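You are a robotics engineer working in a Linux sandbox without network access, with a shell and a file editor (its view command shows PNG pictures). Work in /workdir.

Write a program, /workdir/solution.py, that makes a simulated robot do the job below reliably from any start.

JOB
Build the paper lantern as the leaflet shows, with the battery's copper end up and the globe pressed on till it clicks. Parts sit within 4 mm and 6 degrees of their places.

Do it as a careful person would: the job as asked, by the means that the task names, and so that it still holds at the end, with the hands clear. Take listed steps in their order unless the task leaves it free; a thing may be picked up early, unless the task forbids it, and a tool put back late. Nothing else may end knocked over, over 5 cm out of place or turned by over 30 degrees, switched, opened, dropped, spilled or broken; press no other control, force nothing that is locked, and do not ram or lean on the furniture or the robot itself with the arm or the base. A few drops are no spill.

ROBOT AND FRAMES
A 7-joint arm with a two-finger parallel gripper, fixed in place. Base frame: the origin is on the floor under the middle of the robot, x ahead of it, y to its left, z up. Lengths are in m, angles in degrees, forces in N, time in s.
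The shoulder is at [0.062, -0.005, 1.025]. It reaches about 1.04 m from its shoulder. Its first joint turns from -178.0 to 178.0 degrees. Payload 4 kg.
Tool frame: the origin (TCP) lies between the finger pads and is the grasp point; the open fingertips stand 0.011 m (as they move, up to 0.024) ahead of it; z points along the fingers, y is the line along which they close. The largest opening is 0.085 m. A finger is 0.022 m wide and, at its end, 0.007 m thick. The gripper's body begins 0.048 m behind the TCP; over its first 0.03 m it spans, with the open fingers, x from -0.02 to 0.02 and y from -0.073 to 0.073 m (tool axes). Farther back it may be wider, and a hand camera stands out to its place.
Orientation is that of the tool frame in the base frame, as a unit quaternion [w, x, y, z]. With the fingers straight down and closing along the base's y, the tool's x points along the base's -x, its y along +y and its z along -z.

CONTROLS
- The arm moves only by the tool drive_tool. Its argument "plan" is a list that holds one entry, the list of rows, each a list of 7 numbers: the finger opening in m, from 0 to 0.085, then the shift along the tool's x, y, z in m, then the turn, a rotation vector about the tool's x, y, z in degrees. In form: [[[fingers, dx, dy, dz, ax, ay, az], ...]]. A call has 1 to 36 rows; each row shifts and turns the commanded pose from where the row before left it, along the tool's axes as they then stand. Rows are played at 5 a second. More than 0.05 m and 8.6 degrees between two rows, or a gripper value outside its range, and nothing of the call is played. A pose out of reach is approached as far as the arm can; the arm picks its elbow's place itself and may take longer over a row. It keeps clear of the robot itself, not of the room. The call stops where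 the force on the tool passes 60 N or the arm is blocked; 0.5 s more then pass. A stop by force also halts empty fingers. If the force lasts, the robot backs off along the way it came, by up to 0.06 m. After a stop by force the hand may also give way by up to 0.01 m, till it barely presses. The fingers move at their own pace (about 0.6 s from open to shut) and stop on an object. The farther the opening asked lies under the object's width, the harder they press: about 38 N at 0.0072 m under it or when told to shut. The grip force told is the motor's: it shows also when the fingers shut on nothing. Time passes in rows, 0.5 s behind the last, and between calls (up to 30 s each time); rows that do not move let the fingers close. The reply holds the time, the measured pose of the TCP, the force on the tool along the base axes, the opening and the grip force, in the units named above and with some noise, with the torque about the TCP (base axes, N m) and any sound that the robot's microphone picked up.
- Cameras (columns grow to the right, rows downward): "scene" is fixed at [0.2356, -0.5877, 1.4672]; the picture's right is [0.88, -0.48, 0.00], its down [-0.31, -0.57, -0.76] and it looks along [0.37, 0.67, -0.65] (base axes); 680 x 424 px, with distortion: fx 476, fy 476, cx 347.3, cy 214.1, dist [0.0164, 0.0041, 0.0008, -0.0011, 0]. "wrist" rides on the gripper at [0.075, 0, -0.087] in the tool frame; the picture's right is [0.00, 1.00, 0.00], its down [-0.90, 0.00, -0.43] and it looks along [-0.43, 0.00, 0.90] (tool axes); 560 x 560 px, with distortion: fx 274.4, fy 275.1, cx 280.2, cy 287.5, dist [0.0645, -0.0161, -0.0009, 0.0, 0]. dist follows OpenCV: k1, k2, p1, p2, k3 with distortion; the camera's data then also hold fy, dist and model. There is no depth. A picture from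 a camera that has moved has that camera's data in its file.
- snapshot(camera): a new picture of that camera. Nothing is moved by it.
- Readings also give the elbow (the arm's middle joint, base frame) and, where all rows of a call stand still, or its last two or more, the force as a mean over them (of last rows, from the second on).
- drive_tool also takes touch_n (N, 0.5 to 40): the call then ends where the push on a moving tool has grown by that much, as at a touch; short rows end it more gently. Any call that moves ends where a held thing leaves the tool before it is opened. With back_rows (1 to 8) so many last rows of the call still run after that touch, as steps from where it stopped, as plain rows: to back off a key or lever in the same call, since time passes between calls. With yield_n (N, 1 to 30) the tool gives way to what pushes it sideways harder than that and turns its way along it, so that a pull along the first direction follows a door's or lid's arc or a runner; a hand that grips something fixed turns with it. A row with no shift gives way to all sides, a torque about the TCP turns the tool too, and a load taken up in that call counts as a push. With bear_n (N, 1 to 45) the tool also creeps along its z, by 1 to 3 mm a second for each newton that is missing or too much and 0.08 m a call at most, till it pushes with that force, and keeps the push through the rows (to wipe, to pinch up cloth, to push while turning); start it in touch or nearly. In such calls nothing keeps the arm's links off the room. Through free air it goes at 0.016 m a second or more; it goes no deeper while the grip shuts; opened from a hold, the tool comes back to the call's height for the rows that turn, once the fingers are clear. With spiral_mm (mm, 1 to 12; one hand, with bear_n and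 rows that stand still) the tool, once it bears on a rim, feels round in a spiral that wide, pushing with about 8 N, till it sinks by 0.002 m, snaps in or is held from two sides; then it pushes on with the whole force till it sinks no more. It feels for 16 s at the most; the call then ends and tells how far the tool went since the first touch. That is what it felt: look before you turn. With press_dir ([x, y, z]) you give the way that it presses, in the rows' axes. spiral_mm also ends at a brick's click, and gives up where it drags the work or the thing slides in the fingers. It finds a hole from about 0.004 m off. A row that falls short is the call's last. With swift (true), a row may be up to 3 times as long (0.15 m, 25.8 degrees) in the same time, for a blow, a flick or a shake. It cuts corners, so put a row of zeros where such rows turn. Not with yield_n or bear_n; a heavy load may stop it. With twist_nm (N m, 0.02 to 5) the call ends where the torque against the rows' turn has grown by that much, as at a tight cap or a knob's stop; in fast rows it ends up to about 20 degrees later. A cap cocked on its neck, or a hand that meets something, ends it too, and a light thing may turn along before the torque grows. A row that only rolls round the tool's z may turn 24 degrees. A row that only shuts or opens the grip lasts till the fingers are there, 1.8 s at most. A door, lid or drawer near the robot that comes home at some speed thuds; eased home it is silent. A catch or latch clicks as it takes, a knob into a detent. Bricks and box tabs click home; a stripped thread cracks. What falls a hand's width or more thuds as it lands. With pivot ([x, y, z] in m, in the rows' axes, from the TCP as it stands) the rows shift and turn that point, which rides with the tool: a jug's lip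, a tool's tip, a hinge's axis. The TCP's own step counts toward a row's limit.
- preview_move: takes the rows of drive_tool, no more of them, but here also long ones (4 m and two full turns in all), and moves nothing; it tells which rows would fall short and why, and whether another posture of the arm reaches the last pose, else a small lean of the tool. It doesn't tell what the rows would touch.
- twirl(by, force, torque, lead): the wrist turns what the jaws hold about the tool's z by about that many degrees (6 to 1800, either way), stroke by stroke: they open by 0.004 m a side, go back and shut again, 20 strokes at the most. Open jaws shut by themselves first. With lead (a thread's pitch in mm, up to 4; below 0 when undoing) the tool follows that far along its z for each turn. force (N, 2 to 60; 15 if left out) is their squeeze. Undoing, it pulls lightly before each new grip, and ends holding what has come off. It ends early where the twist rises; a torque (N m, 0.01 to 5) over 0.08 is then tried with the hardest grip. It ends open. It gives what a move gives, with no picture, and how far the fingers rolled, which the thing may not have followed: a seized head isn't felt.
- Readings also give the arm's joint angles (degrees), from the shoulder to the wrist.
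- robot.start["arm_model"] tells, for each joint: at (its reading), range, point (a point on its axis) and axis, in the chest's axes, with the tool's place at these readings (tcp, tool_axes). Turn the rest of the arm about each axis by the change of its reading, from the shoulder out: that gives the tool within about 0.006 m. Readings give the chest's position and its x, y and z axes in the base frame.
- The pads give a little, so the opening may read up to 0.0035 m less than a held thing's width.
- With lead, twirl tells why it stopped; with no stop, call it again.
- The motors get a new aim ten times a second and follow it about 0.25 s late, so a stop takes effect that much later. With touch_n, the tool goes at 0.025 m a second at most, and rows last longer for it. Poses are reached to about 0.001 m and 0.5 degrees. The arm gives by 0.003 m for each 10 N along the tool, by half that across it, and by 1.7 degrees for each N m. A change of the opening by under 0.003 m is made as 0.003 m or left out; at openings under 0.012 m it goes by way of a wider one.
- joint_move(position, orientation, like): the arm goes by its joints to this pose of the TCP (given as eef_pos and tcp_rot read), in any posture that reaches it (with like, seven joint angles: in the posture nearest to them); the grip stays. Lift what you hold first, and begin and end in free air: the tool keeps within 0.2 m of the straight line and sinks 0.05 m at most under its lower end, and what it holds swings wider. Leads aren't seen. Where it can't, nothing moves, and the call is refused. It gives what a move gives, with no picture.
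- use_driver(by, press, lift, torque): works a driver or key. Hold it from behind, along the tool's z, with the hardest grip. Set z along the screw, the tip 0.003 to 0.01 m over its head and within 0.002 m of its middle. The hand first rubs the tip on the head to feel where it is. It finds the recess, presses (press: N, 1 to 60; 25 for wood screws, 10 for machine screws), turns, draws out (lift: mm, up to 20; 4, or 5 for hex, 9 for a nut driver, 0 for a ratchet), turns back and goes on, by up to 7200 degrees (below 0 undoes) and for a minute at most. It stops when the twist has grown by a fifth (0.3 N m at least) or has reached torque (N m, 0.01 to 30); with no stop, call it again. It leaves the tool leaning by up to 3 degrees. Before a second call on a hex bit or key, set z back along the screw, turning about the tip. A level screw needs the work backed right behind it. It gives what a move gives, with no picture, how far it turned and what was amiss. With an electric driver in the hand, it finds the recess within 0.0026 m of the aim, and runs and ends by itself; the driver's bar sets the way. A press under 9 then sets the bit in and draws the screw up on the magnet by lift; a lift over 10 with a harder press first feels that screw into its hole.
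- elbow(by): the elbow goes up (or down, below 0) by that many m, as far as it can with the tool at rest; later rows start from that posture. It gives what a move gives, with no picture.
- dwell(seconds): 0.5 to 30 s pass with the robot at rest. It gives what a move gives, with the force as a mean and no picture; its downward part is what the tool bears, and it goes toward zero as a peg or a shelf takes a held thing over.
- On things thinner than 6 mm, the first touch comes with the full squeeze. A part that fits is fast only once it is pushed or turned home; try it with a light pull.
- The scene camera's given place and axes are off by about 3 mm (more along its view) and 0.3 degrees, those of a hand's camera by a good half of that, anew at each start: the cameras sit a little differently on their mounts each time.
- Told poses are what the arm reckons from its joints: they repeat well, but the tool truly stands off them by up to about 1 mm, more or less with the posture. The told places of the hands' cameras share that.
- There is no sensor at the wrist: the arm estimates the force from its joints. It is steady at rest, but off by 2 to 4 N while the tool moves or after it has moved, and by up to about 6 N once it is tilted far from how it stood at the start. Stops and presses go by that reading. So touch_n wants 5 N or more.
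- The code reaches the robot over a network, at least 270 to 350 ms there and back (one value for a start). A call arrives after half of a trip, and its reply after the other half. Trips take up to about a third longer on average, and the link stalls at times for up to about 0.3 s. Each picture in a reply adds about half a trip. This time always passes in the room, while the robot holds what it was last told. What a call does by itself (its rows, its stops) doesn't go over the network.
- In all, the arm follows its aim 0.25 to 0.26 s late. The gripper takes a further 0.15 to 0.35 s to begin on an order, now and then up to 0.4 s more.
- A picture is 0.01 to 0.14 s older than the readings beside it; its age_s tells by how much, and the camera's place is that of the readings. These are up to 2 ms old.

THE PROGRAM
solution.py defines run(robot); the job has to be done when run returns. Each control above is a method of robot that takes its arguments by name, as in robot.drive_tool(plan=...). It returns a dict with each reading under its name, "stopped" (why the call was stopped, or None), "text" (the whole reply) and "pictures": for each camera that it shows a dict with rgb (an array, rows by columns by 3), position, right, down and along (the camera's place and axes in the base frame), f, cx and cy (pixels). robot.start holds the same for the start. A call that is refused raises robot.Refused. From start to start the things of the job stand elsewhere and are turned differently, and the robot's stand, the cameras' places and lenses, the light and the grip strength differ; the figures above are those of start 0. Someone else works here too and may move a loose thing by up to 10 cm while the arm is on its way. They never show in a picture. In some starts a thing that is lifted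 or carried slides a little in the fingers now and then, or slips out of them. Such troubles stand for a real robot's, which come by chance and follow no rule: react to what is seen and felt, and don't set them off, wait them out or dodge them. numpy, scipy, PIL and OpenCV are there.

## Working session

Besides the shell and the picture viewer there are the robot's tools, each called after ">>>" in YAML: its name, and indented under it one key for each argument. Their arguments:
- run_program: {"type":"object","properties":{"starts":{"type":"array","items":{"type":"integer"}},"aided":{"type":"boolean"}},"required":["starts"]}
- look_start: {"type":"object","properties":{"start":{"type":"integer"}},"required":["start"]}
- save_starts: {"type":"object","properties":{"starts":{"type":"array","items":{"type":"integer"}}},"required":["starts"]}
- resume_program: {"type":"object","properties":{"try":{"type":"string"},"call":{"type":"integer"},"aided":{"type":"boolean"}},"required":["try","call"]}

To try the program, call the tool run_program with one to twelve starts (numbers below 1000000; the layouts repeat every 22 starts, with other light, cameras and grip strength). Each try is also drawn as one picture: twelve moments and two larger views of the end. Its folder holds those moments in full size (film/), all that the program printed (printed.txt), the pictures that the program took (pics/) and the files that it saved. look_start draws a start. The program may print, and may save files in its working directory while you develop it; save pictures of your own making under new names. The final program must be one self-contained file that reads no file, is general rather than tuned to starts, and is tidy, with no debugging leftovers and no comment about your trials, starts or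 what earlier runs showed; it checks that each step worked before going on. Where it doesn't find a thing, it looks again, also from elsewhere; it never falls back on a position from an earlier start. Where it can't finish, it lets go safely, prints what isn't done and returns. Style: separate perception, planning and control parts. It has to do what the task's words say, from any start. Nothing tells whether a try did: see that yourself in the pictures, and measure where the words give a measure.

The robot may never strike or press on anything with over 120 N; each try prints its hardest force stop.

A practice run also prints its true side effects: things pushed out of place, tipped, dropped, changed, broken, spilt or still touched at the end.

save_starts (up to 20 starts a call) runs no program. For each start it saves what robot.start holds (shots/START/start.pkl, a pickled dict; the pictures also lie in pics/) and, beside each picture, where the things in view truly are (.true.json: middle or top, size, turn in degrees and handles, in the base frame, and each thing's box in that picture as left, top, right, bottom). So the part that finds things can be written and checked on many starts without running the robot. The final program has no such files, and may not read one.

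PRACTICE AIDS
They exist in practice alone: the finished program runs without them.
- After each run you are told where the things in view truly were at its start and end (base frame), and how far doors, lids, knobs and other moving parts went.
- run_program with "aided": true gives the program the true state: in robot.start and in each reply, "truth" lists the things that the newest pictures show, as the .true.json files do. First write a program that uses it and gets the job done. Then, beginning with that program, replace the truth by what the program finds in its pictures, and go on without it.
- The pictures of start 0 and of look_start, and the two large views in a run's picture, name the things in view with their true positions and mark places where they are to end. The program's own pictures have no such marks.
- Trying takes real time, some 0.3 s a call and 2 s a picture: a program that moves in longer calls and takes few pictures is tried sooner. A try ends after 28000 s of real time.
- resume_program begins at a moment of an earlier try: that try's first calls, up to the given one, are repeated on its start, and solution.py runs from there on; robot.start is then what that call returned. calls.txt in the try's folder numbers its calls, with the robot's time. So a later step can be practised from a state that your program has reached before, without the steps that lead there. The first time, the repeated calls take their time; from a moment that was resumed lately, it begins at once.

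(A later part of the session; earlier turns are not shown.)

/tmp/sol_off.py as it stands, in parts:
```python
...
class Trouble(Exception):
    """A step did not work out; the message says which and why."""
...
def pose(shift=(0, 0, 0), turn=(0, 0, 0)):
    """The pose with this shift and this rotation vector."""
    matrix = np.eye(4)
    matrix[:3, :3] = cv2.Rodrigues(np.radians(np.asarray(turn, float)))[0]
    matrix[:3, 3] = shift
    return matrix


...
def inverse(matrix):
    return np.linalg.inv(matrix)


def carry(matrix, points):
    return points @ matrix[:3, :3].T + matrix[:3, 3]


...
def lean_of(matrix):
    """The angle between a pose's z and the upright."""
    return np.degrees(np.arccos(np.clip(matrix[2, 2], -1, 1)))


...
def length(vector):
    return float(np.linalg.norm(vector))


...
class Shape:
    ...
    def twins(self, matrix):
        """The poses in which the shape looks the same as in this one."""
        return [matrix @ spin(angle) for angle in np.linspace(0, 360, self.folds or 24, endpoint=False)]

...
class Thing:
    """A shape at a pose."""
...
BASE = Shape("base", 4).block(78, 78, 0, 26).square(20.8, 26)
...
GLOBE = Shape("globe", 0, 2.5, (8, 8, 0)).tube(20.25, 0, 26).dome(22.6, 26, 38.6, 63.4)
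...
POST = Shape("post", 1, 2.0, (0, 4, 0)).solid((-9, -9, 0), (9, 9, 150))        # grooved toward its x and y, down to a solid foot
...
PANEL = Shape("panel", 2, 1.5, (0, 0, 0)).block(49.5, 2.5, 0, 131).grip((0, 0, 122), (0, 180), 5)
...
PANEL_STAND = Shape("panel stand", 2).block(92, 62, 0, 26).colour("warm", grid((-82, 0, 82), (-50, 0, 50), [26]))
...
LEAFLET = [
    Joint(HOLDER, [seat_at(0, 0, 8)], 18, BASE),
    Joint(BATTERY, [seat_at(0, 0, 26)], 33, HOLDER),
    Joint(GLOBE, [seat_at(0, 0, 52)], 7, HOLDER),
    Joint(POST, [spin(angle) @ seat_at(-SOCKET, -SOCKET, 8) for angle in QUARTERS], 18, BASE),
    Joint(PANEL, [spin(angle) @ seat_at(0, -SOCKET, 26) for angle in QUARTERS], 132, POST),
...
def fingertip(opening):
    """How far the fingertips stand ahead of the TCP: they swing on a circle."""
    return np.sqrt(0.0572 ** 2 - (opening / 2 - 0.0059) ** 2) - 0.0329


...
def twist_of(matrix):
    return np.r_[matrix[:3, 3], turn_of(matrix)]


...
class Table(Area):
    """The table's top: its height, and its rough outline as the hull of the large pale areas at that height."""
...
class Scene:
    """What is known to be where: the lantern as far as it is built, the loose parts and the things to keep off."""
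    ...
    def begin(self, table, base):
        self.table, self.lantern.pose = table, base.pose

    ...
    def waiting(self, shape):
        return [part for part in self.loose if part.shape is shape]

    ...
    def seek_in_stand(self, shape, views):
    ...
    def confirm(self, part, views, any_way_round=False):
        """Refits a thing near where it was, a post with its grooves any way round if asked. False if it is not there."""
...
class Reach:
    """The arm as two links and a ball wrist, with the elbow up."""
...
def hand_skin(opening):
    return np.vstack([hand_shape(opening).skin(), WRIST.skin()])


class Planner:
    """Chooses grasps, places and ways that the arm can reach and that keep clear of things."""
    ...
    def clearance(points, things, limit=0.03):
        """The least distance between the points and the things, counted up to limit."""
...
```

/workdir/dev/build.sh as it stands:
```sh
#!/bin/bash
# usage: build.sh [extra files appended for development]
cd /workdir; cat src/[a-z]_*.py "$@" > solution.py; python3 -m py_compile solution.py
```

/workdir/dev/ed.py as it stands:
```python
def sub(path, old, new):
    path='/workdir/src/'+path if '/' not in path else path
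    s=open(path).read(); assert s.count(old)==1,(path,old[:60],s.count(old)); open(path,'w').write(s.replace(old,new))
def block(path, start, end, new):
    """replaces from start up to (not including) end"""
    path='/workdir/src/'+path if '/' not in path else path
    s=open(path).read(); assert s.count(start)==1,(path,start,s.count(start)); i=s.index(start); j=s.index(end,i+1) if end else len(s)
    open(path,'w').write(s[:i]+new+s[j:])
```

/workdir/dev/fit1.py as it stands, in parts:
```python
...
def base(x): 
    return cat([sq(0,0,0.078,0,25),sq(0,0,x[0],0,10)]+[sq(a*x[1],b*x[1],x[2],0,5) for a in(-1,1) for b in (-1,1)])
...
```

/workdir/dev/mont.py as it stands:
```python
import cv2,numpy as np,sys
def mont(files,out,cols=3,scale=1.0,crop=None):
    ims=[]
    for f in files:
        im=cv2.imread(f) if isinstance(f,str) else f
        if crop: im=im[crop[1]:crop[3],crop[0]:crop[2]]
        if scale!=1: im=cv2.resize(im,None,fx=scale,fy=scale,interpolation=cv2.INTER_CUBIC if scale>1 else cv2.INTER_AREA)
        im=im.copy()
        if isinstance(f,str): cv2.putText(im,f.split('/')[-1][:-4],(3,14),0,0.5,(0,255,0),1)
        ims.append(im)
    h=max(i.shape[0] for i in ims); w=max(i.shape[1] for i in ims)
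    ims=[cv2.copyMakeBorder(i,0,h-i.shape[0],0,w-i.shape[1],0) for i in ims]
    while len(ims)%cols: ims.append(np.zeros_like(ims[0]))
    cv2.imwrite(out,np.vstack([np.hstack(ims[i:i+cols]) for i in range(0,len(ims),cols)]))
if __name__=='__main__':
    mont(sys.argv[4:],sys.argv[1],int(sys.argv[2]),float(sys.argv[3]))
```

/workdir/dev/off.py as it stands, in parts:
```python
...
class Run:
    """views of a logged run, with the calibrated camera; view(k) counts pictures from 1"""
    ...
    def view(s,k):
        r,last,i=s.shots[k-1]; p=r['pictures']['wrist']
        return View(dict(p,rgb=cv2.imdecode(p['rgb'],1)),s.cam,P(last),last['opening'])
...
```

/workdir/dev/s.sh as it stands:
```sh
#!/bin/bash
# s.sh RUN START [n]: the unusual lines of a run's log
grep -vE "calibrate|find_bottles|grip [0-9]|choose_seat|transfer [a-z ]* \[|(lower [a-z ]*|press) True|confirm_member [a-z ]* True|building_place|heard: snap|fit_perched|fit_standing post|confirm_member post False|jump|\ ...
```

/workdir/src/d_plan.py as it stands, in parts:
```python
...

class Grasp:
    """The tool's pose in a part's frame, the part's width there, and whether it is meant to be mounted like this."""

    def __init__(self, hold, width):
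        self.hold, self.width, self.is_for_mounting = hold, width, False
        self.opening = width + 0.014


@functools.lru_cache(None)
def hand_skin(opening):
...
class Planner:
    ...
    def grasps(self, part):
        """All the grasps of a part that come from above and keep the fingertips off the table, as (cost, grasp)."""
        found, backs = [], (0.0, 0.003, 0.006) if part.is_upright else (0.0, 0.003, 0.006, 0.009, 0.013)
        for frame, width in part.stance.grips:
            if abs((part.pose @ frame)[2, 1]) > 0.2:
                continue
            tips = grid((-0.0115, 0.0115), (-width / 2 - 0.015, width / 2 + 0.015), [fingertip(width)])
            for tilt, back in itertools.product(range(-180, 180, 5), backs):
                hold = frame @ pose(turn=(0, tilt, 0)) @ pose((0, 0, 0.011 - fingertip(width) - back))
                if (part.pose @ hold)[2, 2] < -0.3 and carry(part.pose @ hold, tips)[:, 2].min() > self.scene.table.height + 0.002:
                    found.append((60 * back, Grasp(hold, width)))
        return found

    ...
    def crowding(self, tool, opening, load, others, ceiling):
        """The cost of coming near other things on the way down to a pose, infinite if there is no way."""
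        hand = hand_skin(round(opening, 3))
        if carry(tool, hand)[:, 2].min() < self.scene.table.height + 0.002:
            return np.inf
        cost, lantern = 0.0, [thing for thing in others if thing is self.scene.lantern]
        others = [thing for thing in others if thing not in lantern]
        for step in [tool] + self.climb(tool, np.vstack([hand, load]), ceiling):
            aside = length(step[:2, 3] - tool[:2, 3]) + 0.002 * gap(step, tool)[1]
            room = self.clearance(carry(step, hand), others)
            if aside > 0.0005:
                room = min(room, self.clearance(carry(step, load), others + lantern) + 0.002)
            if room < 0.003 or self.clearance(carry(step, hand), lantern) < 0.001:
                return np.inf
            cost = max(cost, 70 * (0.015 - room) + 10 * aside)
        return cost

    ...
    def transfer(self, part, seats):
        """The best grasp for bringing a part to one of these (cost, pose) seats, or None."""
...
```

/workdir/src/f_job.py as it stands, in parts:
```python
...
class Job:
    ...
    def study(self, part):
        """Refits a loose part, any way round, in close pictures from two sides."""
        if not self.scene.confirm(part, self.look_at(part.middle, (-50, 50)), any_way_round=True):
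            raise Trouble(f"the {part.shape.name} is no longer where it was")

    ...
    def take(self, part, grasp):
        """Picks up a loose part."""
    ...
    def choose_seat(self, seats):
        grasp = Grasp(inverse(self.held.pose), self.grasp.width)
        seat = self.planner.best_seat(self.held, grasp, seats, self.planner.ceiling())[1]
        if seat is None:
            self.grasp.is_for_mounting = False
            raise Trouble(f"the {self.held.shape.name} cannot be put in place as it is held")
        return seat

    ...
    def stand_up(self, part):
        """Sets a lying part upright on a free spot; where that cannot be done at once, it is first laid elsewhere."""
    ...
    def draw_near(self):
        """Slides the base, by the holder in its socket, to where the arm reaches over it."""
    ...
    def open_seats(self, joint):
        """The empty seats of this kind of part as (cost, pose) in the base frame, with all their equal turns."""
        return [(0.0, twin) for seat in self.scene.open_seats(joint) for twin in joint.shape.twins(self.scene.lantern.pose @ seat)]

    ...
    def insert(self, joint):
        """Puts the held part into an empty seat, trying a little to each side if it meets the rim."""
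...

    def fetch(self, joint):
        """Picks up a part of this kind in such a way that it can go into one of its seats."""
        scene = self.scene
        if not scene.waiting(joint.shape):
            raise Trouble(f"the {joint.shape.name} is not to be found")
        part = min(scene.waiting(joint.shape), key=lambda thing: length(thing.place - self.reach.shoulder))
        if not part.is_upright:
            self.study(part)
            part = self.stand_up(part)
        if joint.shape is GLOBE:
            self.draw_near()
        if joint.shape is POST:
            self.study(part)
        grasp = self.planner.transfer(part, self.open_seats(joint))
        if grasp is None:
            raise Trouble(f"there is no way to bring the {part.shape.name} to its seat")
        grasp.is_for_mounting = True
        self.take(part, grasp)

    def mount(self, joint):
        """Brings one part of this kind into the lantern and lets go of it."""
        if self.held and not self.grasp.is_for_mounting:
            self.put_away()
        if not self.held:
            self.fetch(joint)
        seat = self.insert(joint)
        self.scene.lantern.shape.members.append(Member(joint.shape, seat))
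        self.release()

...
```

>>> run_program:
  starts: [29,32,34,35,38,39]
  aided: true

```text
start 29: the program ran to its end; ended at 928 s after 404 calls; force stops 0; side effects: none; picture: runs/020_start29/film.png
truly, at the start (base frame, m): lantern base middle [0.734, -0.009, 0.753], turned -74.0 degrees; lamp holder middle [0.552, 0.075, 0.765], turned -14.0 degrees; battery middle [0.517, -0.012, 0.765], turned -145.0 degrees; grooved post middle [0.595, 0.322, 0.821], turned 78.0 degrees; paper panel middle [0.743, 0.269, 0.811], turned 10.0 degrees; grooved post middle [0.586, 0.279, 0.821], turned 168.0 degrees; paper panel middle [0.75, 0.232, 0.811], turned 10.0 degrees; grooved post middle [0.576, 0.236, 0.821], turned 78.0 degrees; paper panel middle [0.759, 0.182, 0.811], turned 10.0 degrees; grooved post middle [0.567, 0.193, 0.821], turned 168.0 degrees; paper panel middle [0.766, 0.139, 0.811], turned 10.0 degrees; top frame middle [0.752, -0.214, 0.75], turned -89.0 degrees; lantern lid middle [0.559, -0.186, 0.755], turned -10.0 degrees; lamp globe middle [0.594, -0.054, 0.763], turned 22.0 degrees; post stand middle [0.581, 0.258, 0.754], turned -102.0 degrees; panel stand middle [0.754, 0.207, 0.753], turned -80.0 degrees
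truly, at the end (base frame, m): lantern base middle [0.628, -0.009, 0.753], turned -73.0 degrees; grooved post middle [0.665, 0.059, 0.823], turned -163.0 degrees; paper panel middle [0.613, 0.044, 0.831], turned 17.0 degrees; grooved post middle [0.56, 0.028, 0.823], turned -73.0 degrees; top frame middle [0.629, -0.009, 0.899], turned -163.0 degrees; lantern lid middle [0.629, -0.009, 0.917], turned 107.0 degrees; panel stand middle [0.754, 0.207, 0.753], turned -80.0 degrees; post stand middle [0.581, 0.257, 0.754], turned -102.0 degrees; pink conditioner bottle middle [0.53, -0.395, 0.798], turned -96.0 degrees; lantern leaflet middle [0.979, -0.003, 0.873], turned -80.0 degrees
The lantern is built.

start 32: the program ran to its end; ended at 926 s after 408 calls; force stops 0; side effects: none; picture: runs/020_start32/film.png
truly, at the start (base frame, m): lantern base middle [0.742, 0.022, 0.753], turned -1.0 degrees; lamp holder middle [0.621, 0.102, 0.765], turned 175.0 degrees; battery middle [0.599, 0.019, 0.765], turned 158.0 degrees; grooved post middle [0.521, 0.303, 0.821], turned 82.0 degrees; paper panel middle [0.643, 0.307, 0.811], turned 3.0 degrees; grooved post middle [0.514, 0.259, 0.821], turned 172.0 degrees; paper panel middle [0.645, 0.269, 0.811], turned 3.0 degrees; grooved post middle [0.508, 0.216, 0.821], turned 82.0 degrees; paper panel middle [0.647, 0.219, 0.811], turned 3.0 degrees; grooved post middle [0.502, 0.172, 0.821], turned 172.0 degrees; paper panel middle [0.65, 0.175, 0.811], turned 3.0 degrees; top frame middle [0.783, -0.216, 0.75], turned -156.0 degrees; lantern lid middle [0.558, -0.122, 0.755], turned -49.0 degrees; lamp globe middle [0.798, 0.198, 0.763], turned 132.0 degrees; post stand middle [0.511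, 0.237, 0.754], turned -98.0 degrees
truly, at the end (base frame, m): lantern base middle [0.615, 0.042, 0.753], turned -13.0 degrees; lamp holder middle [0.614, 0.042, 0.773], turned -103.0 degrees; grooved post middle [0.573, 0.108, 0.823], turned -103.0 degrees; paper panel middle [0.643, 0.307, 0.811], turned 3.0 degrees; grooved post middle [0.681, 0.083, 0.823], turned 167.0 degrees; paper panel middle [0.644, 0.271, 0.811], turned 3.0 degrees; grooved post middle [0.656, -0.024, 0.823], turned 77.0 degrees; paper panel middle [0.56, 0.055, 0.831], turned -103.0 degrees; grooved post middle [0.548, 0.001, 0.823], turned -13.0 degrees; paper panel middle [0.669, 0.029, 0.831], turned 77.0 degrees; top frame middle [0.783, -0.216, 0.75], turned -156.0 degrees; lantern lid middle [0.558, -0.122, 0.755], turned -49.0 degrees; lamp globe middle [0.614, 0.042, 0.824], turned 87.0 degrees; post stand middle [0.511, 0.238, 0.754], turned -98.0 degrees; panel stand middle [0.646, 0.244, 0.753], turned -87.0 degrees
Not finished, since there is no way to bring the panel to its seat. Not in place: panel, panel, top frame, lid.

start 34: the program ran to its end; ended at 916 s after 395 calls; force stops 0; side effects: none; picture: runs/020_start34/film.png
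truly, at the start (base frame, m): lantern base middle [0.661, 0.16, 0.753], turned -1.0 degrees; lamp holder middle [0.52, 0.137, 0.765], turned 56.0 degrees; battery middle [0.46, 0.112, 0.765], turned -79.0 degrees; grooved post middle [0.419, 0.4, 0.821], turned 87.0 degrees; paper panel middle [0.549, 0.428, 0.811], turned -5.0 degrees; grooved post middle [0.417, 0.356, 0.821], turned 177.0 degrees; paper panel middle [0.546, 0.391, 0.811], turned -5.0 degrees; grooved post middle [0.414, 0.312, 0.821], turned 87.0 degrees; paper panel middle [0.542, 0.34, 0.811], turned -5.0 degrees; grooved post middle [0.411, 0.268, 0.821], turned 177.0 degrees; paper panel middle [0.538, 0.297, 0.811], turned -5.0 degrees; top frame middle [0.673, -0.045, 0.75], turned -150.0 degrees; lantern lid middle [0.463, -0.034, 0.755], turned -40.0 degrees; lamp globe middle [0.37, 0.188, 0.763], turned 79.0 degrees; pink conditioner bottle middle [0.43, -0.295, 0.798], turned -96.0 degrees; blue shampoo bottle middle [0.515, -0.34, 0.798], turned -85.0 degrees
truly, at the end (base frame, m): lantern base middle [0.604, 0.159, 0.753], turned -1.0 degrees; grooved post middle [0.55, 0.216, 0.823], turned -91.0 degrees; paper panel middle [0.605, 0.215, 0.831], turned -1.0 degrees; grooved post middle [0.661, 0.214, 0.823], turned 179.0 degrees; grooved post middle [0.548, 0.106, 0.823], turned -1.0 degrees; paper panel middle [0.549, 0.162, 0.831], turned -91.0 degrees; top frame middle [0.604, 0.16, 0.899], turned 89.0 degrees; lantern lid middle [0.604, 0.159, 0.917], turned -1.0 degrees; lantern leaflet middle [0.896, 0.095, 0.873], turned -91.0 degrees; panel stand middle [0.544, 0.365, 0.753], turned -95.0 degrees; post stand middle [0.417, 0.334, 0.754], turned -94.0 degrees
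The lantern is built.

start 35: the program ran to its end; ended at 1022 s after 436 calls; force stops 0; side effects: none; picture: runs/020_start35/film.png
truly, at the start (base frame, m): lantern base middle [0.748, 0.088, 0.753], turned 102.0 degrees; lamp holder middle [0.513, 0.035, 0.765], turned 80.0 degrees; battery middle [0.549, -0.229, 0.765], turned -122.0 degrees; grooved post middle [0.543, 0.373, 0.821], turned 87.0 degrees; paper panel middle [0.7, 0.374, 0.811], turned -7.0 degrees; grooved post middle [0.541, 0.329, 0.821], turned 177.0 degrees; paper panel middle [0.695, 0.336, 0.811], turned -7.0 degrees; grooved post middle [0.539, 0.285, 0.821], turned 87.0 degrees; paper panel middle [0.688, 0.286, 0.811], turned -7.0 degrees; grooved post middle [0.537, 0.241, 0.821], turned 177.0 degrees; paper panel middle [0.683, 0.243, 0.811], turned -7.0 degrees; top frame middle [0.793, -0.18, 0.75], turned 26.0 degrees; lantern lid middle [0.526, -0.127, 0.755], turned -92.0 degrees; lamp globe middle [0.604, 0.135, 0.763], turned 18.0 degrees; post stand middle [0.54, 0.307, 0.754], turned -93.0 degrees; panel stand middle [0.692, 0.311, 0.753], turned -97.0 degrees
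truly, at the end (base frame, m): lantern base middle [0.621, 0.077, 0.753], turned 102.0 degrees; grooved post middle [0.555, 0.12, 0.823], turned -78.0 degrees; paper panel middle [0.609, 0.131, 0.831], turned 12.0 degrees; grooved post middle [0.577, 0.012, 0.823], turned 12.0 degrees; grooved post middle [0.664, 0.142, 0.823], turned -168.0 degrees; top frame middle [0.621, 0.077, 0.899], turned 101.0 degrees; lantern lid middle [0.621, 0.076, 0.917], turned -169.0 degrees; post stand middle [0.54, 0.307, 0.754], turned -93.0 degrees; panel stand middle [0.692, 0.311, 0.753], turned -97.0 degrees; lantern leaflet middle [0.962, 0.164, 0.873], turned -89.0 degrees
The lantern is built.

start 38: the program ran to its end; ended at 921 s after 399 calls; force stops 0; side effects: none; picture: runs/020_start38/film.png
truly, at the start (base frame, m): lantern base middle [0.69, 0.039, 0.753], turned 73.0 degrees; lamp holder middle [0.537, 0.022, 0.765], turned -168.0 degrees; battery middle [0.527, 0.089, 0.765], turned -78.0 degrees; grooved post middle [0.48, 0.288, 0.821], turned 85.0 degrees; paper panel middle [0.616, 0.32, 0.811], turned 4.0 degrees; grooved post middle [0.476, 0.244, 0.821], turned 175.0 degrees; paper panel middle [0.619, 0.283, 0.811], turned 4.0 degrees; grooved post middle [0.473, 0.2, 0.821], turned 85.0 degrees; paper panel middle [0.622, 0.232, 0.811], turned 4.0 degrees; grooved post middle [0.469, 0.156, 0.821], turned 175.0 degrees; paper panel middle [0.625, 0.188, 0.811], turned 4.0 degrees; top frame middle [0.72, -0.222, 0.75], turned -108.0 degrees; lantern lid middle [0.547, -0.151, 0.755], turned -69.0 degrees; lamp globe middle [0.434, 0.06, 0.763], turned 168.0 degrees; post stand middle [0.474, 0.222, 0.754], turned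 -95.0 degrees; panel stand middle [0.62, 0.257, 0.753], turned -86.0 degrees
truly, at the end (base frame, m): lantern base middle [0.624, 0.029, 0.753], turned 73.0 degrees; grooved post middle [0.588, 0.098, 0.823], turned -108.0 degrees; paper panel middle [0.608, -0.024, 0.831], turned -18.0 degrees; paper panel middle [0.571, 0.046, 0.831], turned 73.0 degrees; grooved post middle [0.66, -0.04, 0.823], turned 73.0 degrees; grooved post middle [0.555, -0.007, 0.823], turned -17.0 degrees; top frame middle [0.624, 0.028, 0.899], turned -108.0 degrees; lantern lid middle [0.624, 0.028, 0.917], turned 162.0 degrees; post stand middle [0.474, 0.221, 0.754], turned -95.0 degrees; panel stand middle [0.62, 0.257, 0.753], turned -86.0 degrees; lantern leaflet middle [0.957, 0.02, 0.873], turned -91.0 degrees
The lantern is built.

start 39: the program ran to its end; ended at 874 s after 387 calls; force stops 0; side effects: none; picture: runs/020_start39/film.png
truly, at the start (base frame, m): lantern base middle [0.75, -0.002, 0.753], turned 94.0 degrees; lamp holder middle [0.522, 0.034, 0.765], turned 118.0 degrees; battery middle [0.635, -0.001, 0.765], turned 14.0 degrees; grooved post middle [0.609, 0.244, 0.821], turned 80.0 degrees; paper panel middle [0.737, 0.257, 0.811], turned 5.0 degrees; grooved post middle [0.602, 0.201, 0.821], turned 170.0 degrees; paper panel middle [0.741, 0.22, 0.811], turned 5.0 degrees; grooved post middle [0.594, 0.158, 0.821], turned 80.0 degrees; paper panel middle [0.745, 0.17, 0.811], turned 5.0 degrees; grooved post middle [0.587, 0.114, 0.821], turned 170.0 degrees; paper panel middle [0.749, 0.126, 0.811], turned 5.0 degrees; top frame middle [0.735, -0.209, 0.75], turned 145.0 degrees; lantern lid middle [0.538, -0.292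, 0.755], turned 136.0 degrees; lamp globe middle [0.509, -0.067, 0.763], turned -60.0 degrees; post stand middle [0.598, 0.179, 0.754], turned -100.0 degrees
truly, at the end (base frame, m): lantern base middle [0.605, -0.03, 0.753], turned 93.0 degrees; grooved post middle [0.553, -0.088, 0.823], turned 3.0 degrees; paper panel middle [0.549, -0.033, 0.831], turned 93.0 degrees; grooved post middle [0.547, 0.022, 0.823], turned -87.0 degrees; paper panel middle [0.601, 0.025, 0.831], turned 4.0 degrees; grooved post middle [0.657, 0.029, 0.823], turned -177.0 degrees; top frame middle [0.605, -0.03, 0.899], turned -86.0 degrees; lantern lid middle [0.605, -0.03, 0.917], turned -177.0 degrees; post stand middle [0.599, 0.179, 0.754], turned -99.0 degrees; panel stand middle [0.743, 0.195, 0.753], turned -85.0 degrees
The lantern is built.
```

```bash
cd /workdir; for s in 29 32 34 35 38 39; do echo "== $s"; dev/s.sh 020 $s 22 130; done
```

```text
== 29
[96 t258 p32] fit_resting globe 0.81 moved -1.9 1.4 0.0 -0.0 0.0 -0.0 
[131 t342 p42] lower globe False at -0.7 0.4 -7.0 0.0 -0.2 0.0 F [-1.3  2.4  6.2] 
[135 t351 p43] lower globe False at -0.5 0.9 -7.0 -0.1 0.3 0.0 F [0.3 0.5 5.8] 
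[139 t359 p44] lower globe False at -0.1 0.7 -6.7 -0.0 -0.2 0.0 F [-0.5  0.5  0. ] 
[143 t367 p45] lower globe False at -0.5 0.0 -6.3 -0.0 0.5 0.1 F [-0.1  0.9  4.8] 
[182 t452 p54] lower post False at 1.3 -0.3 -17.9 0.0 -0.3 -0.3 F [-0.3  0.5 -0.6] 
[186 t460 p55] lower post False at 0.2 -0.3 -18.6 -0.1 0.2 0.2 F [0.3 0.6 1.4] 
[265 t623 p76] fit_held post 0.66 by -0.3 0.5 5.1 0.0 0.0 -0.0 SLID 
== 32
[75 t197 p26] transfer globe NONE 
[94 t239 p32] fit_resting globe 0.78 moved 0.0 -2.5 -0.2 -1.0 -0.0 -0.2 
[150 t378 p50] lower globe False at 0.3 -0.6 -8.3 -0.1 -0.1 0.4 F [0.8 1.3 2.6] 
[154 t386 p51] lower globe False at 0.5 -0.5 -7.6 -0.1 -0.1 0.3 F [ 1.2 -1.6  0.7] 
[340 t778 p92]    stop: stopped in row 7: the held thing left the tool; the commanded pose is now the measured one z 0.9125 stoppe
[340 t778 p92] TROUBLE the panel is not in the fingers
[353 t802 p98] confirm_member panel False 0.13 0.0 0.0 0.0 0.0 0.0 0.0 
[353 t802 p98] judge panel NOT HOME False 
[353 t802 p98] confirm_member panel False 0.02 0.0 0.0 0.0 0.0 0.0 0.0 
[353 t802 p98] judge panel NOT HOME False 
[353 t802 p98] fit_standing panel 0.09 moved -0.0 -0.7 0.0 -2.0 -0.0 -0.1 
[353 t802 p98] fit_standing panel 0.08 moved -0.1 0.4 0.0 4.2 0.0 -0.2 
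[353 t802 p98] transfer panel NONE 
[353 t802 p98] TROUBLE there is no way to bring the panel to its seat
[366 t832 p104] transfer panel NONE 
[366 t832 p104] TROUBLE there is no way to bring the panel to its seat
[381 t864 p110] transfer panel NONE 
[381 t864 p110] TROUBLE there is no way to bring the panel to its seat
[394 t891 p116] transfer panel NONE 
[394 t891 p116] TROUBLE there is no way to bring the panel to its seat
[407 t919 p122] transfer panel NONE 
[407 t919 p122] TROUBLE there is no way to bring the panel to its seat
== 34
[74 t199 p26] transfer globe NONE 
[93 t242 p32] fit_resting globe 0.83 moved -0.2 -11.7 1.0 -4.3 -0.0 -0.8 
[119 t318 p40] fit_resting globe 0.64 moved 2.1 0.5 0.0 -0.0 0.0 0.0 
[166 t419 p51]    stop: stopped in row 5: the held thing left the tool; the commanded pose is now the measured one z 0.881 stopped
== 35
[22 t60 p10] search stand with panels 0.49 [0.692, 0.312, 0.808] lean 0 (60s)
[78 t214 p26] transfer globe NONE (3s)
[98 t262 p32] fit_resting globe 0.78 moved 0.0 4.0 0.0 1.3 -0.0 0.2 
[112 t302 p37] fit_resting globe 0.49 moved 0.1 0.0 0.1 0.1 -0.0 0.0 
[161 t426 p50] lower globe False at 0.2 -0.8 -6.9 0.0 -0.2 0.0 F [0.1 0.  6.7] 
[165 t434 p51] lower globe False at 0.1 -0.3 -7.1 -0.1 -0.3 0.1 F [ 1.  -0.5  1.4] 
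[169 t443 p52] lower globe False at 0.0 -0.1 -6.9 0.1 0.1 0.1 F [ 1.5 -0.4  0.8] 
[173 t452 p53] lower globe False at 0.2 -0.5 -7.1 -0.2 -0.4 0.1 F [ 0.6 -1.1  0.6] 
[177 t460 p54] lower globe False at -0.0 -0.1 -7.3 0.2 0.1 0.1 F [-0.3 -0.6  7.2] 
[181 t469 p55] lower globe False at -0.2 -1.6 -7.0 0.1 0.3 0.2 F [ 0.1 -0.4  7.3] 
[203 t516 p57]    stop: stopped in row 5: the held thing left the tool; the commanded pose is now the measured one z 0.8861 stoppe
[300 t719 p85] lower post False at -0.8 -0.2 -18.0 0.1 -0.3 0.3 F [-0.1 -0.7  0.9] 
== 38
[74 t199 p26] transfer globe NONE 
[94 t247 p32] fit_resting globe 0.80 moved 0.1 3.1 -0.6 1.3 -0.0 0.2 
[121 t318 p40] fit_resting globe 0.69 moved 2.0 0.2 0.1 0.0 0.0 0.0 
== 39
[110 t277 p36] fit_resting base 0.75 moved 1.3 0.6 -0.1 0.0 -0.0 -0.8 
[127 t316 p42] lower globe False at -0.3 0.1 -6.9 -0.1 0.1 -0.1 F [-0.6 -0.9  0.3] 
[131 t324 p43] lower globe False at -1.3 -0.3 -7.2 0.1 -0.2 -0.1 F [-2.3  0.   6.7] 
[151 t365 p45]    stop: stopped in row 3: the held thing left the tool; the commanded pose is now the measured one z 0.8773 stoppe
```

View /workdir/runs/020_start32/film.png

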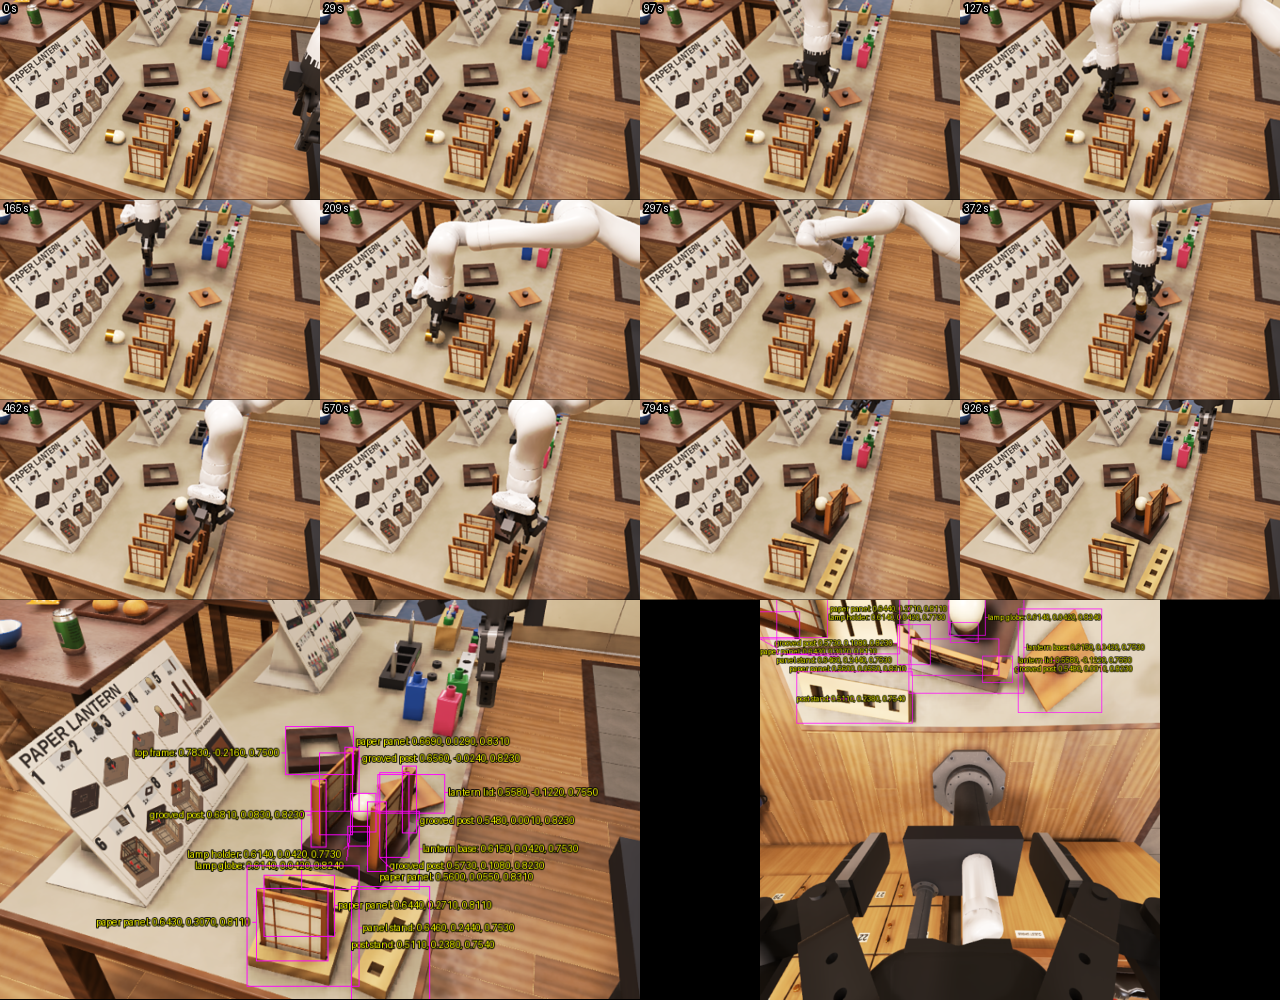

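```bash
cd /workdir && cat > dev/t29.py <<'EOF'
exec(open('/workdir/dev/off.py').read())
R=Run('020_start32'); vs=[R.view(i) for i in range(93,99)]
sc=Scene(); sc.begin(Table(vs,R.base[2,3]),Thing(BASE,R.base))
sc.stands.append(Thing(PANEL_STAND,pose(np.array([0.646,0.244,0.74])+R.bias,(0,0,-87)))); sc.confirm(sc.stands[0],vs)
sc.seek_in_stand(PANEL,vs)
for p in sc.loose: print(p.middle,carry(p.pose,PANEL.top),lean_of(p.pose))
Pl=Planner(Reach(R.d['start']),sc)
for p in sc.loose:
  for op in (0.019,0.016,0.013):
    for back in (0,0.003,0.006):
        hold=PANEL.stances[0].grips[0][0]@pose((0,0,0.011-fingertip(0.005)-back))
        print(op,back,round(Pl.clearance(carry(p.pose@hold,hand_skin(op)),[q for q in sc.loose if q is not p])*1e3,1),end='; ')
  print()
EOF
python3 dev/t29.py; grep -n "fit_standing panel\|transfer panel" runs/020_start32/dbg.txt | head -14 | cut -c1-140
```

```text
[0.643 0.307 0.812] [0.643 0.303 0.877] 3.3279377831444465
[0.644 0.272 0.812] [0.644 0.278 0.877] 5.695961809853537
0.019 0 -0.3; 0.019 0.003 -0.7; 0.019 0.006 0.1; 0.016 0 1.2; 0.016 0.003 0.7; 0.016 0.006 0.4; 0.013 0 2.5; 0.013 0.003 2.2; 0.013 0.006 1.8; 
0.019 0 -0.1; 0.019 0.003 -0.6; 0.019 0.006 -1.1; 0.016 0 0.2; 0.016 0.003 0.9; 0.016 0.006 0.4; 0.013 0 1.7; 0.013 0.003 2.4; 0.013 0.006 1.9; 
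80:[289 t661 p82] transfer panel [0.65, 0.172, 0.882] head 3 tilt 3 
86:[311 t713 p86] transfer panel [0.647, 0.216, 0.882] head 3 tilt 3 
92:[331 t759 p90] transfer panel [0.644, 0.273, 0.882] head 3 tilt 3 
101:[353 t802 p98] fit_standing panel 0.09 moved -0.0 -0.7 0.0 -2.0 -0.0 -0.1 
102:[353 t802 p98] fit_standing panel 0.08 moved -0.1 0.4 0.0 4.2 0.0 -0.2 
103:[353 t802 p98] transfer panel NONE 
106:[366 t832 p104] transfer panel NONE 
110:[381 t864 p110] transfer panel NONE 
113:[394 t891 p116] transfer panel NONE 
116:[407 t919 p122] transfer panel NONE 
```

```bash
cd /workdir && cat > /tmp/e2.py <<'EOF'
import sys; sys.path.insert(0,'/workdir/dev')
from ed import *
block('d_plan.py','class Grasp:','@functools.lru_cache','''class Grasp:
    """The tool's pose in a part's frame, the part's width there, and the fingers' opening on their way to it."""

    def __init__(self, hold, width, opening):
        self.hold, self.width, self.opening = hold, width, opening
        self.is_for_mounting = False


''')
sub('d_plan.py','''                    found.append((60 * back, Grasp(hold, width)))''','''                    found += [(60 * back, Grasp(hold, width, width + 0.014)), (60 * back + 2, Grasp(hold, width, width + 0.008))]''')
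sub('d_plan.py','''            if room < 0.003 or self.clearance(carry(step, hand), lantern) < 0.001:
                return np.inf
            cost = max(cost, 70 * (0.015 - room) + 10 * aside)''','''            if min(room, self.clearance(carry(step, hand), lantern)) < 0.001:
                return np.inf
            cost = max(cost, 70 * (0.015 - room) + 2000 * max(0.0, 0.003 - room) + 10 * aside)''')
sub('f_job.py','Grasp(inverse(self.held.pose), self.grasp.width)','Grasp(inverse(self.held.pose), self.grasp.width, self.grasp.opening)')
block('f_job.py','    def fetch(self, joint):','    def mount(self, joint):','''    def fetch(self, joint):
        """Picks up a part of this kind, the nearest that it can, in such a way that it can go into one of its seats."""
        parts = sorted(self.scene.waiting(joint.shape), key=lambda thing: length(thing.place - self.reach.shoulder))
        for part in parts:
            if not part.is_upright:
                self.study(part)
                part = self.stand_up(part)
            if joint.shape is GLOBE:
                self.draw_near()
            if joint.shape is POST:
                self.study(part)
            grasp = self.planner.transfer(part, self.open_seats(joint))
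            if grasp:
                grasp.is_for_mounting = True
                return self.take(part, grasp)
        raise Trouble(f"the {joint.shape.name} {'cannot be brought to its seat' if parts else 'is not to be found'}")

''')
EOF
python3 /tmp/e2.py && grep -n "halfway" src/d_plan.py && cat >> dev/t29.py <<'EOF'
sc.lantern.pose=pose(np.array([0.615,0.042,0.74])+R.bias,(0,0,-13))
for p in sc.loose:
    t0=time.time(); g=Pl.transfer(p,[(0,t) for s in LEAFLET[4].seats for t in PANEL.twins(sc.lantern.pose@s)]); print(g and (g.opening,twist_of(g.hold)),time.time()-t0)
EOF
python3 dev/t29.py | tail -2; dev/build.sh dev/x_log.py
```

```text
214:        halfway = [(cost, grasp) for cost, grasp in self.grasps(part) if abs(lean_of(grasp.hold) - 130) < 1]
215:        halfway = [grasp for cost, grasp in halfway if cost == min(cost for cost, _ in halfway)]
218:        for (cost, place), angle, grasp in itertools.product(spots, range(0, 360, 30), halfway):
(0.013000000000000001, array([  0.   ,   0.   ,   0.135, 180.   ,   0.   ,   0.   ])) 0.856665849685669
(0.013000000000000001, array([  0.   ,   0.   ,   0.138, 180.   ,   0.   ,   0.   ])) 0.7419834136962891
```

>>> run_program:
  starts: [41,42,43,44,45,46]
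  aided: true

```text
start 41: the program ran to its end; ended at 963 s after 419 calls; force stops 0; side effects: none; picture: runs/021_start41/film.png
truly, at the start (base frame, m): lantern base middle [0.662, 0.082, 0.753], turned -88.0 degrees; lamp holder middle [0.477, 0.06, 0.765], turned 120.0 degrees; battery middle [0.539, -0.058, 0.765], turned -53.0 degrees; grooved post middle [0.471, 0.367, 0.821], turned 84.0 degrees; paper panel middle [0.619, 0.368, 0.811], turned -6.0 degrees; grooved post middle [0.467, 0.323, 0.821], turned 174.0 degrees; paper panel middle [0.615, 0.33, 0.811], turned -6.0 degrees; grooved post middle [0.463, 0.279, 0.821], turned 84.0 degrees; paper panel middle [0.611, 0.28, 0.811], turned -6.0 degrees; grooved post middle [0.459, 0.235, 0.821], turned 174.0 degrees; paper panel middle [0.606, 0.237, 0.811], turned -6.0 degrees; top frame middle [0.674, -0.143, 0.75], turned -82.0 degrees; lantern lid middle [0.493, -0.212, 0.755], turned -20.0 degrees; lamp globe middle [0.464, -0.019, 0.763], turned -2.0 degrees; pink conditioner bottle middle [0.48, -0.345, 0.798], turned -96.0 degrees; blue shampoo bottle middle [0.565, -0.39, 0.798], turned -85.0 degrees
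truly, at the end (base frame, m): lantern base middle [0.616, 0.082, 0.753], turned -88.0 degrees; paper panel middle [0.615, 0.137, 0.831], turned 1.0 degrees; grooved post middle [0.562, 0.025, 0.823], turned 1.0 degrees; paper panel middle [0.561, 0.081, 0.831], turned 91.0 degrees; grooved post middle [0.559, 0.135, 0.823], turned -88.0 degrees; grooved post middle [0.669, 0.138, 0.823], turned -178.0 degrees; top frame middle [0.616, 0.083, 0.899], turned -178.0 degrees; lantern lid middle [0.616, 0.083, 0.917], turned 2.0 degrees; lantern leaflet middle [0.9, 0.06, 0.873], turned -96.0 degrees; panel stand middle [0.613, 0.305, 0.753], turned -96.0 degrees; post stand middle [0.465, 0.301, 0.754], turned -95.0 degrees
The lantern is built.

start 42: the program ran to its end; ended at 936 s after 411 calls; force stops 0; side effects: none; picture: runs/021_start42/film.png
truly, at the start (base frame, m): lantern base middle [0.805, -0.025, 0.753], turned -18.0 degrees; lamp holder middle [0.611, -0.042, 0.765], turned -73.0 degrees; battery middle [0.634, 0.043, 0.765], turned -44.0 degrees; grooved post middle [0.566, 0.284, 0.821], turned 90.0 degrees; paper panel middle [0.683, 0.254, 0.811], turned 7.0 degrees; grooved post middle [0.565, 0.24, 0.821], turned 180.0 degrees; paper panel middle [0.687, 0.216, 0.811], turned 7.0 degrees; grooved post middle [0.565, 0.196, 0.821], turned 90.0 degrees; paper panel middle [0.693, 0.166, 0.811], turned 7.0 degrees; grooved post middle [0.565, 0.152, 0.821], turned 180.0 degrees; paper panel middle [0.698, 0.122, 0.811], turned 7.0 degrees; top frame middle [0.842, -0.277, 0.75], turned -4.0 degrees; lantern lid middle [0.606, -0.253, 0.755], turned 133.0 degrees; lamp globe middle [0.577, -0.125, 0.763], turned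 -84.0 degrees; post stand middle [0.565, 0.218, 0.754], turned -90.0 degrees
truly, at the end (base frame, m): lantern base middle [0.617, -0.025, 0.753], turned -18.0 degrees; grooved post middle [0.583, 0.045, 0.823], turned -108.0 degrees; paper panel middle [0.601, -0.077, 0.831], turned -18.0 degrees; paper panel middle [0.566, -0.007, 0.831], turned -109.0 degrees; grooved post middle [0.652, -0.094, 0.823], turned 72.0 degrees; grooved post middle [0.548, -0.06, 0.823], turned -18.0 degrees; top frame middle [0.618, -0.025, 0.899], turned -18.0 degrees; lantern lid middle [0.618, -0.024, 0.917], turned 162.0 degrees; panel stand middle [0.69, 0.191, 0.753], turned -83.0 degrees; post stand middle [0.565, 0.218, 0.754], turned -90.0 degrees
The lantern is built.

start 43: the program ran to its end; ended at 849 s after 378 calls; force stops 0; side effects: none; picture: runs/021_start43/film.png
truly, at the start (base frame, m): lantern base middle [0.753, 0.184, 0.753], turned -84.0 degrees; lamp holder middle [0.514, 0.232, 0.765], turned 18.0 degrees; battery middle [0.72, 0.323, 0.765], turned -178.0 degrees; grooved post middle [0.518, 0.461, 0.821], turned 86.0 degrees; paper panel middle [0.628, 0.474, 0.811], turned -1.0 degrees; grooved post middle [0.515, 0.417, 0.821], turned 176.0 degrees; paper panel middle [0.627, 0.437, 0.811], turned -1.0 degrees; grooved post middle [0.511, 0.373, 0.821], turned 86.0 degrees; paper panel middle [0.627, 0.386, 0.811], turned -1.0 degrees; grooved post middle [0.508, 0.33, 0.821], turned 176.0 degrees; paper panel middle [0.626, 0.342, 0.811], turned -1.0 degrees; top frame middle [0.744, -0.022, 0.75], turned -101.0 degrees; lantern lid middle [0.552, -0.1, 0.755], turned 55.0 degrees; lamp globe middle [0.582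, 0.132, 0.763], turned -16.0 degrees; post stand middle [0.513, 0.395, 0.754], turned -94.0 degrees; panel stand middle [0.627, 0.411, 0.753], turned -91.0 degrees
truly, at the end (base frame, m): lantern base middle [0.599, 0.185, 0.753], turned -84.0 degrees; grooved post middle [0.539, 0.234, 0.823], turned -84.0 degrees; paper panel middle [0.544, 0.178, 0.831], turned -84.0 degrees; grooved post middle [0.55, 0.124, 0.823], turned 6.0 degrees; paper panel middle [0.593, 0.24, 0.831], turned 6.0 degrees; grooved post middle [0.648, 0.245, 0.823], turned -174.0 degrees; top frame middle [0.6, 0.184, 0.899], turned -84.0 degrees; lantern lid middle [0.6, 0.184, 0.917], turned 6.0 degrees; post stand middle [0.513, 0.396, 0.754], turned -94.0 degrees; panel stand middle [0.626, 0.411, 0.753], turned -90.0 degrees
The lantern is built.

start 44: the program ran to its end; ended at 918 s after 411 calls; force stops 0; side effects: none; picture: runs/021_start44/film.png
truly, at the start (base frame, m): lantern base middle [0.677, 0.039, 0.753], turned -171.0 degrees; lamp holder middle [0.749, 0.217, 0.765], turned 1.0 degrees; battery middle [0.636, -0.119, 0.765], turned -127.0 degrees; grooved post middle [0.519, 0.292, 0.821], turned 89.0 degrees; paper panel middle [0.644, 0.323, 0.811], turned -8.0 degrees; grooved post middle [0.518, 0.248, 0.821], turned 179.0 degrees; paper panel middle [0.639, 0.286, 0.811], turned -8.0 degrees; grooved post middle [0.517, 0.204, 0.821], turned 89.0 degrees; paper panel middle [0.632, 0.236, 0.811], turned -8.0 degrees; grooved post middle [0.516, 0.16, 0.821], turned 179.0 degrees; paper panel middle [0.626, 0.192, 0.811], turned -8.0 degrees; top frame middle [0.702, -0.24, 0.75], turned -81.0 degrees; lantern lid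 middle [0.539, -0.174, 0.755], turned 4.0 degrees; lamp globe middle [0.503, 0.052, 0.763], turned -146.0 degrees; pink conditioner bottle middle [0.53, -0.395, 0.798], turned -96.0 degrees; blue shampoo bottle middle [0.615, -0.44, 0.798], turned -85.0 degrees
truly, at the end (base frame, m): lantern base middle [0.619, 0.029, 0.753], turned -171.0 degrees; grooved post middle [0.556, 0.075, 0.823], turned -81.0 degrees; paper panel middle [0.61, 0.083, 0.831], turned 9.0 degrees; grooved post middle [0.665, 0.092, 0.823], turned -171.0 degrees; paper panel middle [0.565, 0.02, 0.831], turned 99.0 degrees; grooved post middle [0.573, -0.034, 0.823], turned 9.0 degrees; top frame middle [0.619, 0.029, 0.899], turned 9.0 degrees; lantern lid middle [0.619, 0.029, 0.917], turned 99.0 degrees; post stand middle [0.517, 0.226, 0.754], turned -91.0 degrees; panel stand middle [0.636, 0.261, 0.753], turned -98.0 degrees; lantern leaflet middle [0.96, -0.046, 0.873], turned -86.0 degrees
The lantern is built.

start 45: the program ran to its end; ended at 839 s after 372 calls; force stops 0; side effects: none; picture: runs/021_start45/film.png
truly, at the start (base frame, m): lantern base middle [0.681, 0.0, 0.753], turned -90.0 degrees; lamp holder middle [0.554, -0.195, 0.765], turned -16.0 degrees; battery middle [0.526, 0.021, 0.765], turned -16.0 degrees; grooved post middle [0.457, 0.256, 0.821], turned 98.0 degrees; paper panel middle [0.665, 0.278, 0.811], turned -3.0 degrees; grooved post middle [0.463, 0.213, 0.821], turned -172.0 degrees; paper panel middle [0.663, 0.241, 0.811], turned -3.0 degrees; grooved post middle [0.469, 0.169, 0.821], turned 98.0 degrees; paper panel middle [0.661, 0.19, 0.811], turned -3.0 degrees; grooved post middle [0.475, 0.125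, 0.821], turned -172.0 degrees; paper panel middle [0.659, 0.146, 0.811], turned -3.0 degrees; top frame middle [0.712, -0.301, 0.75], turned 7.0 degrees; lantern lid middle [0.479, -0.322, 0.755], turned -173.0 degrees; lamp globe middle [0.49, -0.066, 0.763], turned -38.0 degrees; post stand middle [0.466, 0.191, 0.754], turned -82.0 degrees; panel stand middle [0.662, 0.215, 0.753], turned -93.0 degrees
truly, at the end (base frame, m): lantern base middle [0.624, 0.0, 0.753], turned -90.0 degrees; grooved post middle [0.57, 0.055, 0.823], turned -90.0 degrees; paper panel middle [0.626, 0.056, 0.832], turned 0.0 degrees; grooved post middle [0.68, 0.055, 0.823], turned 180.0 degrees; paper panel middle [0.57, 0.0, 0.831], turned -90.0 degrees; grooved post middle [0.569, -0.055, 0.823], turned 0.0 degrees; top frame middle [0.625, 0.0, 0.899], turned 0.0 degrees; lantern lid middle [0.626, 0.0, 0.918], turned -180.0 degrees; post stand middle [0.466, 0.191, 0.754], turned -82.0 degrees; panel stand middle [0.662, 0.216, 0.753], turned -92.0 degrees; lantern leaflet middle [0.955, -0.081, 0.873], turned -93.0 degrees
The lantern is built.

start 46: the program ran to its end; ended at 950 s after 417 calls; force stops 0; side effects: none; picture: runs/021_start46/film.png
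truly, at the start (base frame, m): lantern base middle [0.685, -0.054, 0.753], turned -143.0 degrees; lamp holder middle [0.528, -0.192, 0.765], turned 167.0 degrees; battery middle [0.505, -0.078, 0.765], turned 59.0 degrees; grooved post middle [0.454, 0.261, 0.821], turned 92.0 degrees; paper panel middle [0.582, 0.261, 0.811], turned 10.0 degrees; grooved post middle [0.456, 0.217, 0.821], turned -178.0 degrees; paper panel middle [0.589, 0.224, 0.811], turned 10.0 degrees; grooved post middle [0.458, 0.173, 0.821], turned 92.0 degrees; paper panel middle [0.597, 0.174, 0.811], turned 10.0 degrees; grooved post middle [0.46, 0.129, 0.821], turned -178.0 degrees; paper panel middle [0.604, 0.131, 0.811], turned 10.0 degrees; top frame middle [0.72, -0.298, 0.75], turned -117.0 degrees; lantern lid middle [0.5, -0.312, 0.755], turned 21.0 degrees; lamp globe middle [0.485, 0.037, 0.763], turned 166.0 degrees; post stand middle [0.457, 0.195, 0.754], turned -88.0 degrees; panel stand middle [0.593, 0.199, 0.753], turned -80.0 degrees
truly, at the end (base frame, m): lantern base middle [0.619, -0.054, 0.753], turned -144.0 degrees; grooved post middle [0.631, 0.023, 0.823], turned -144.0 degrees; paper panel middle [0.587, -0.01, 0.831], turned 37.0 degrees; grooved post middle [0.542, -0.042, 0.823], turned -54.0 degrees; top frame middle [0.618, -0.054, 0.899], turned -144.0 degrees; lantern lid middle [0.619, -0.054, 0.917], turned 36.0 degrees; panel stand middle [0.593, 0.199, 0.753], turned -80.0 degrees; post stand middle [0.457, 0.196, 0.754], turned -88.0 degrees; lantern leaflet middle [0.953, 0.019, 0.873], turned -91.0 degrees; pink conditioner bottle middle [0.48, -0.445, 0.798], turned -96.0 degrees
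The lantern is built.
```

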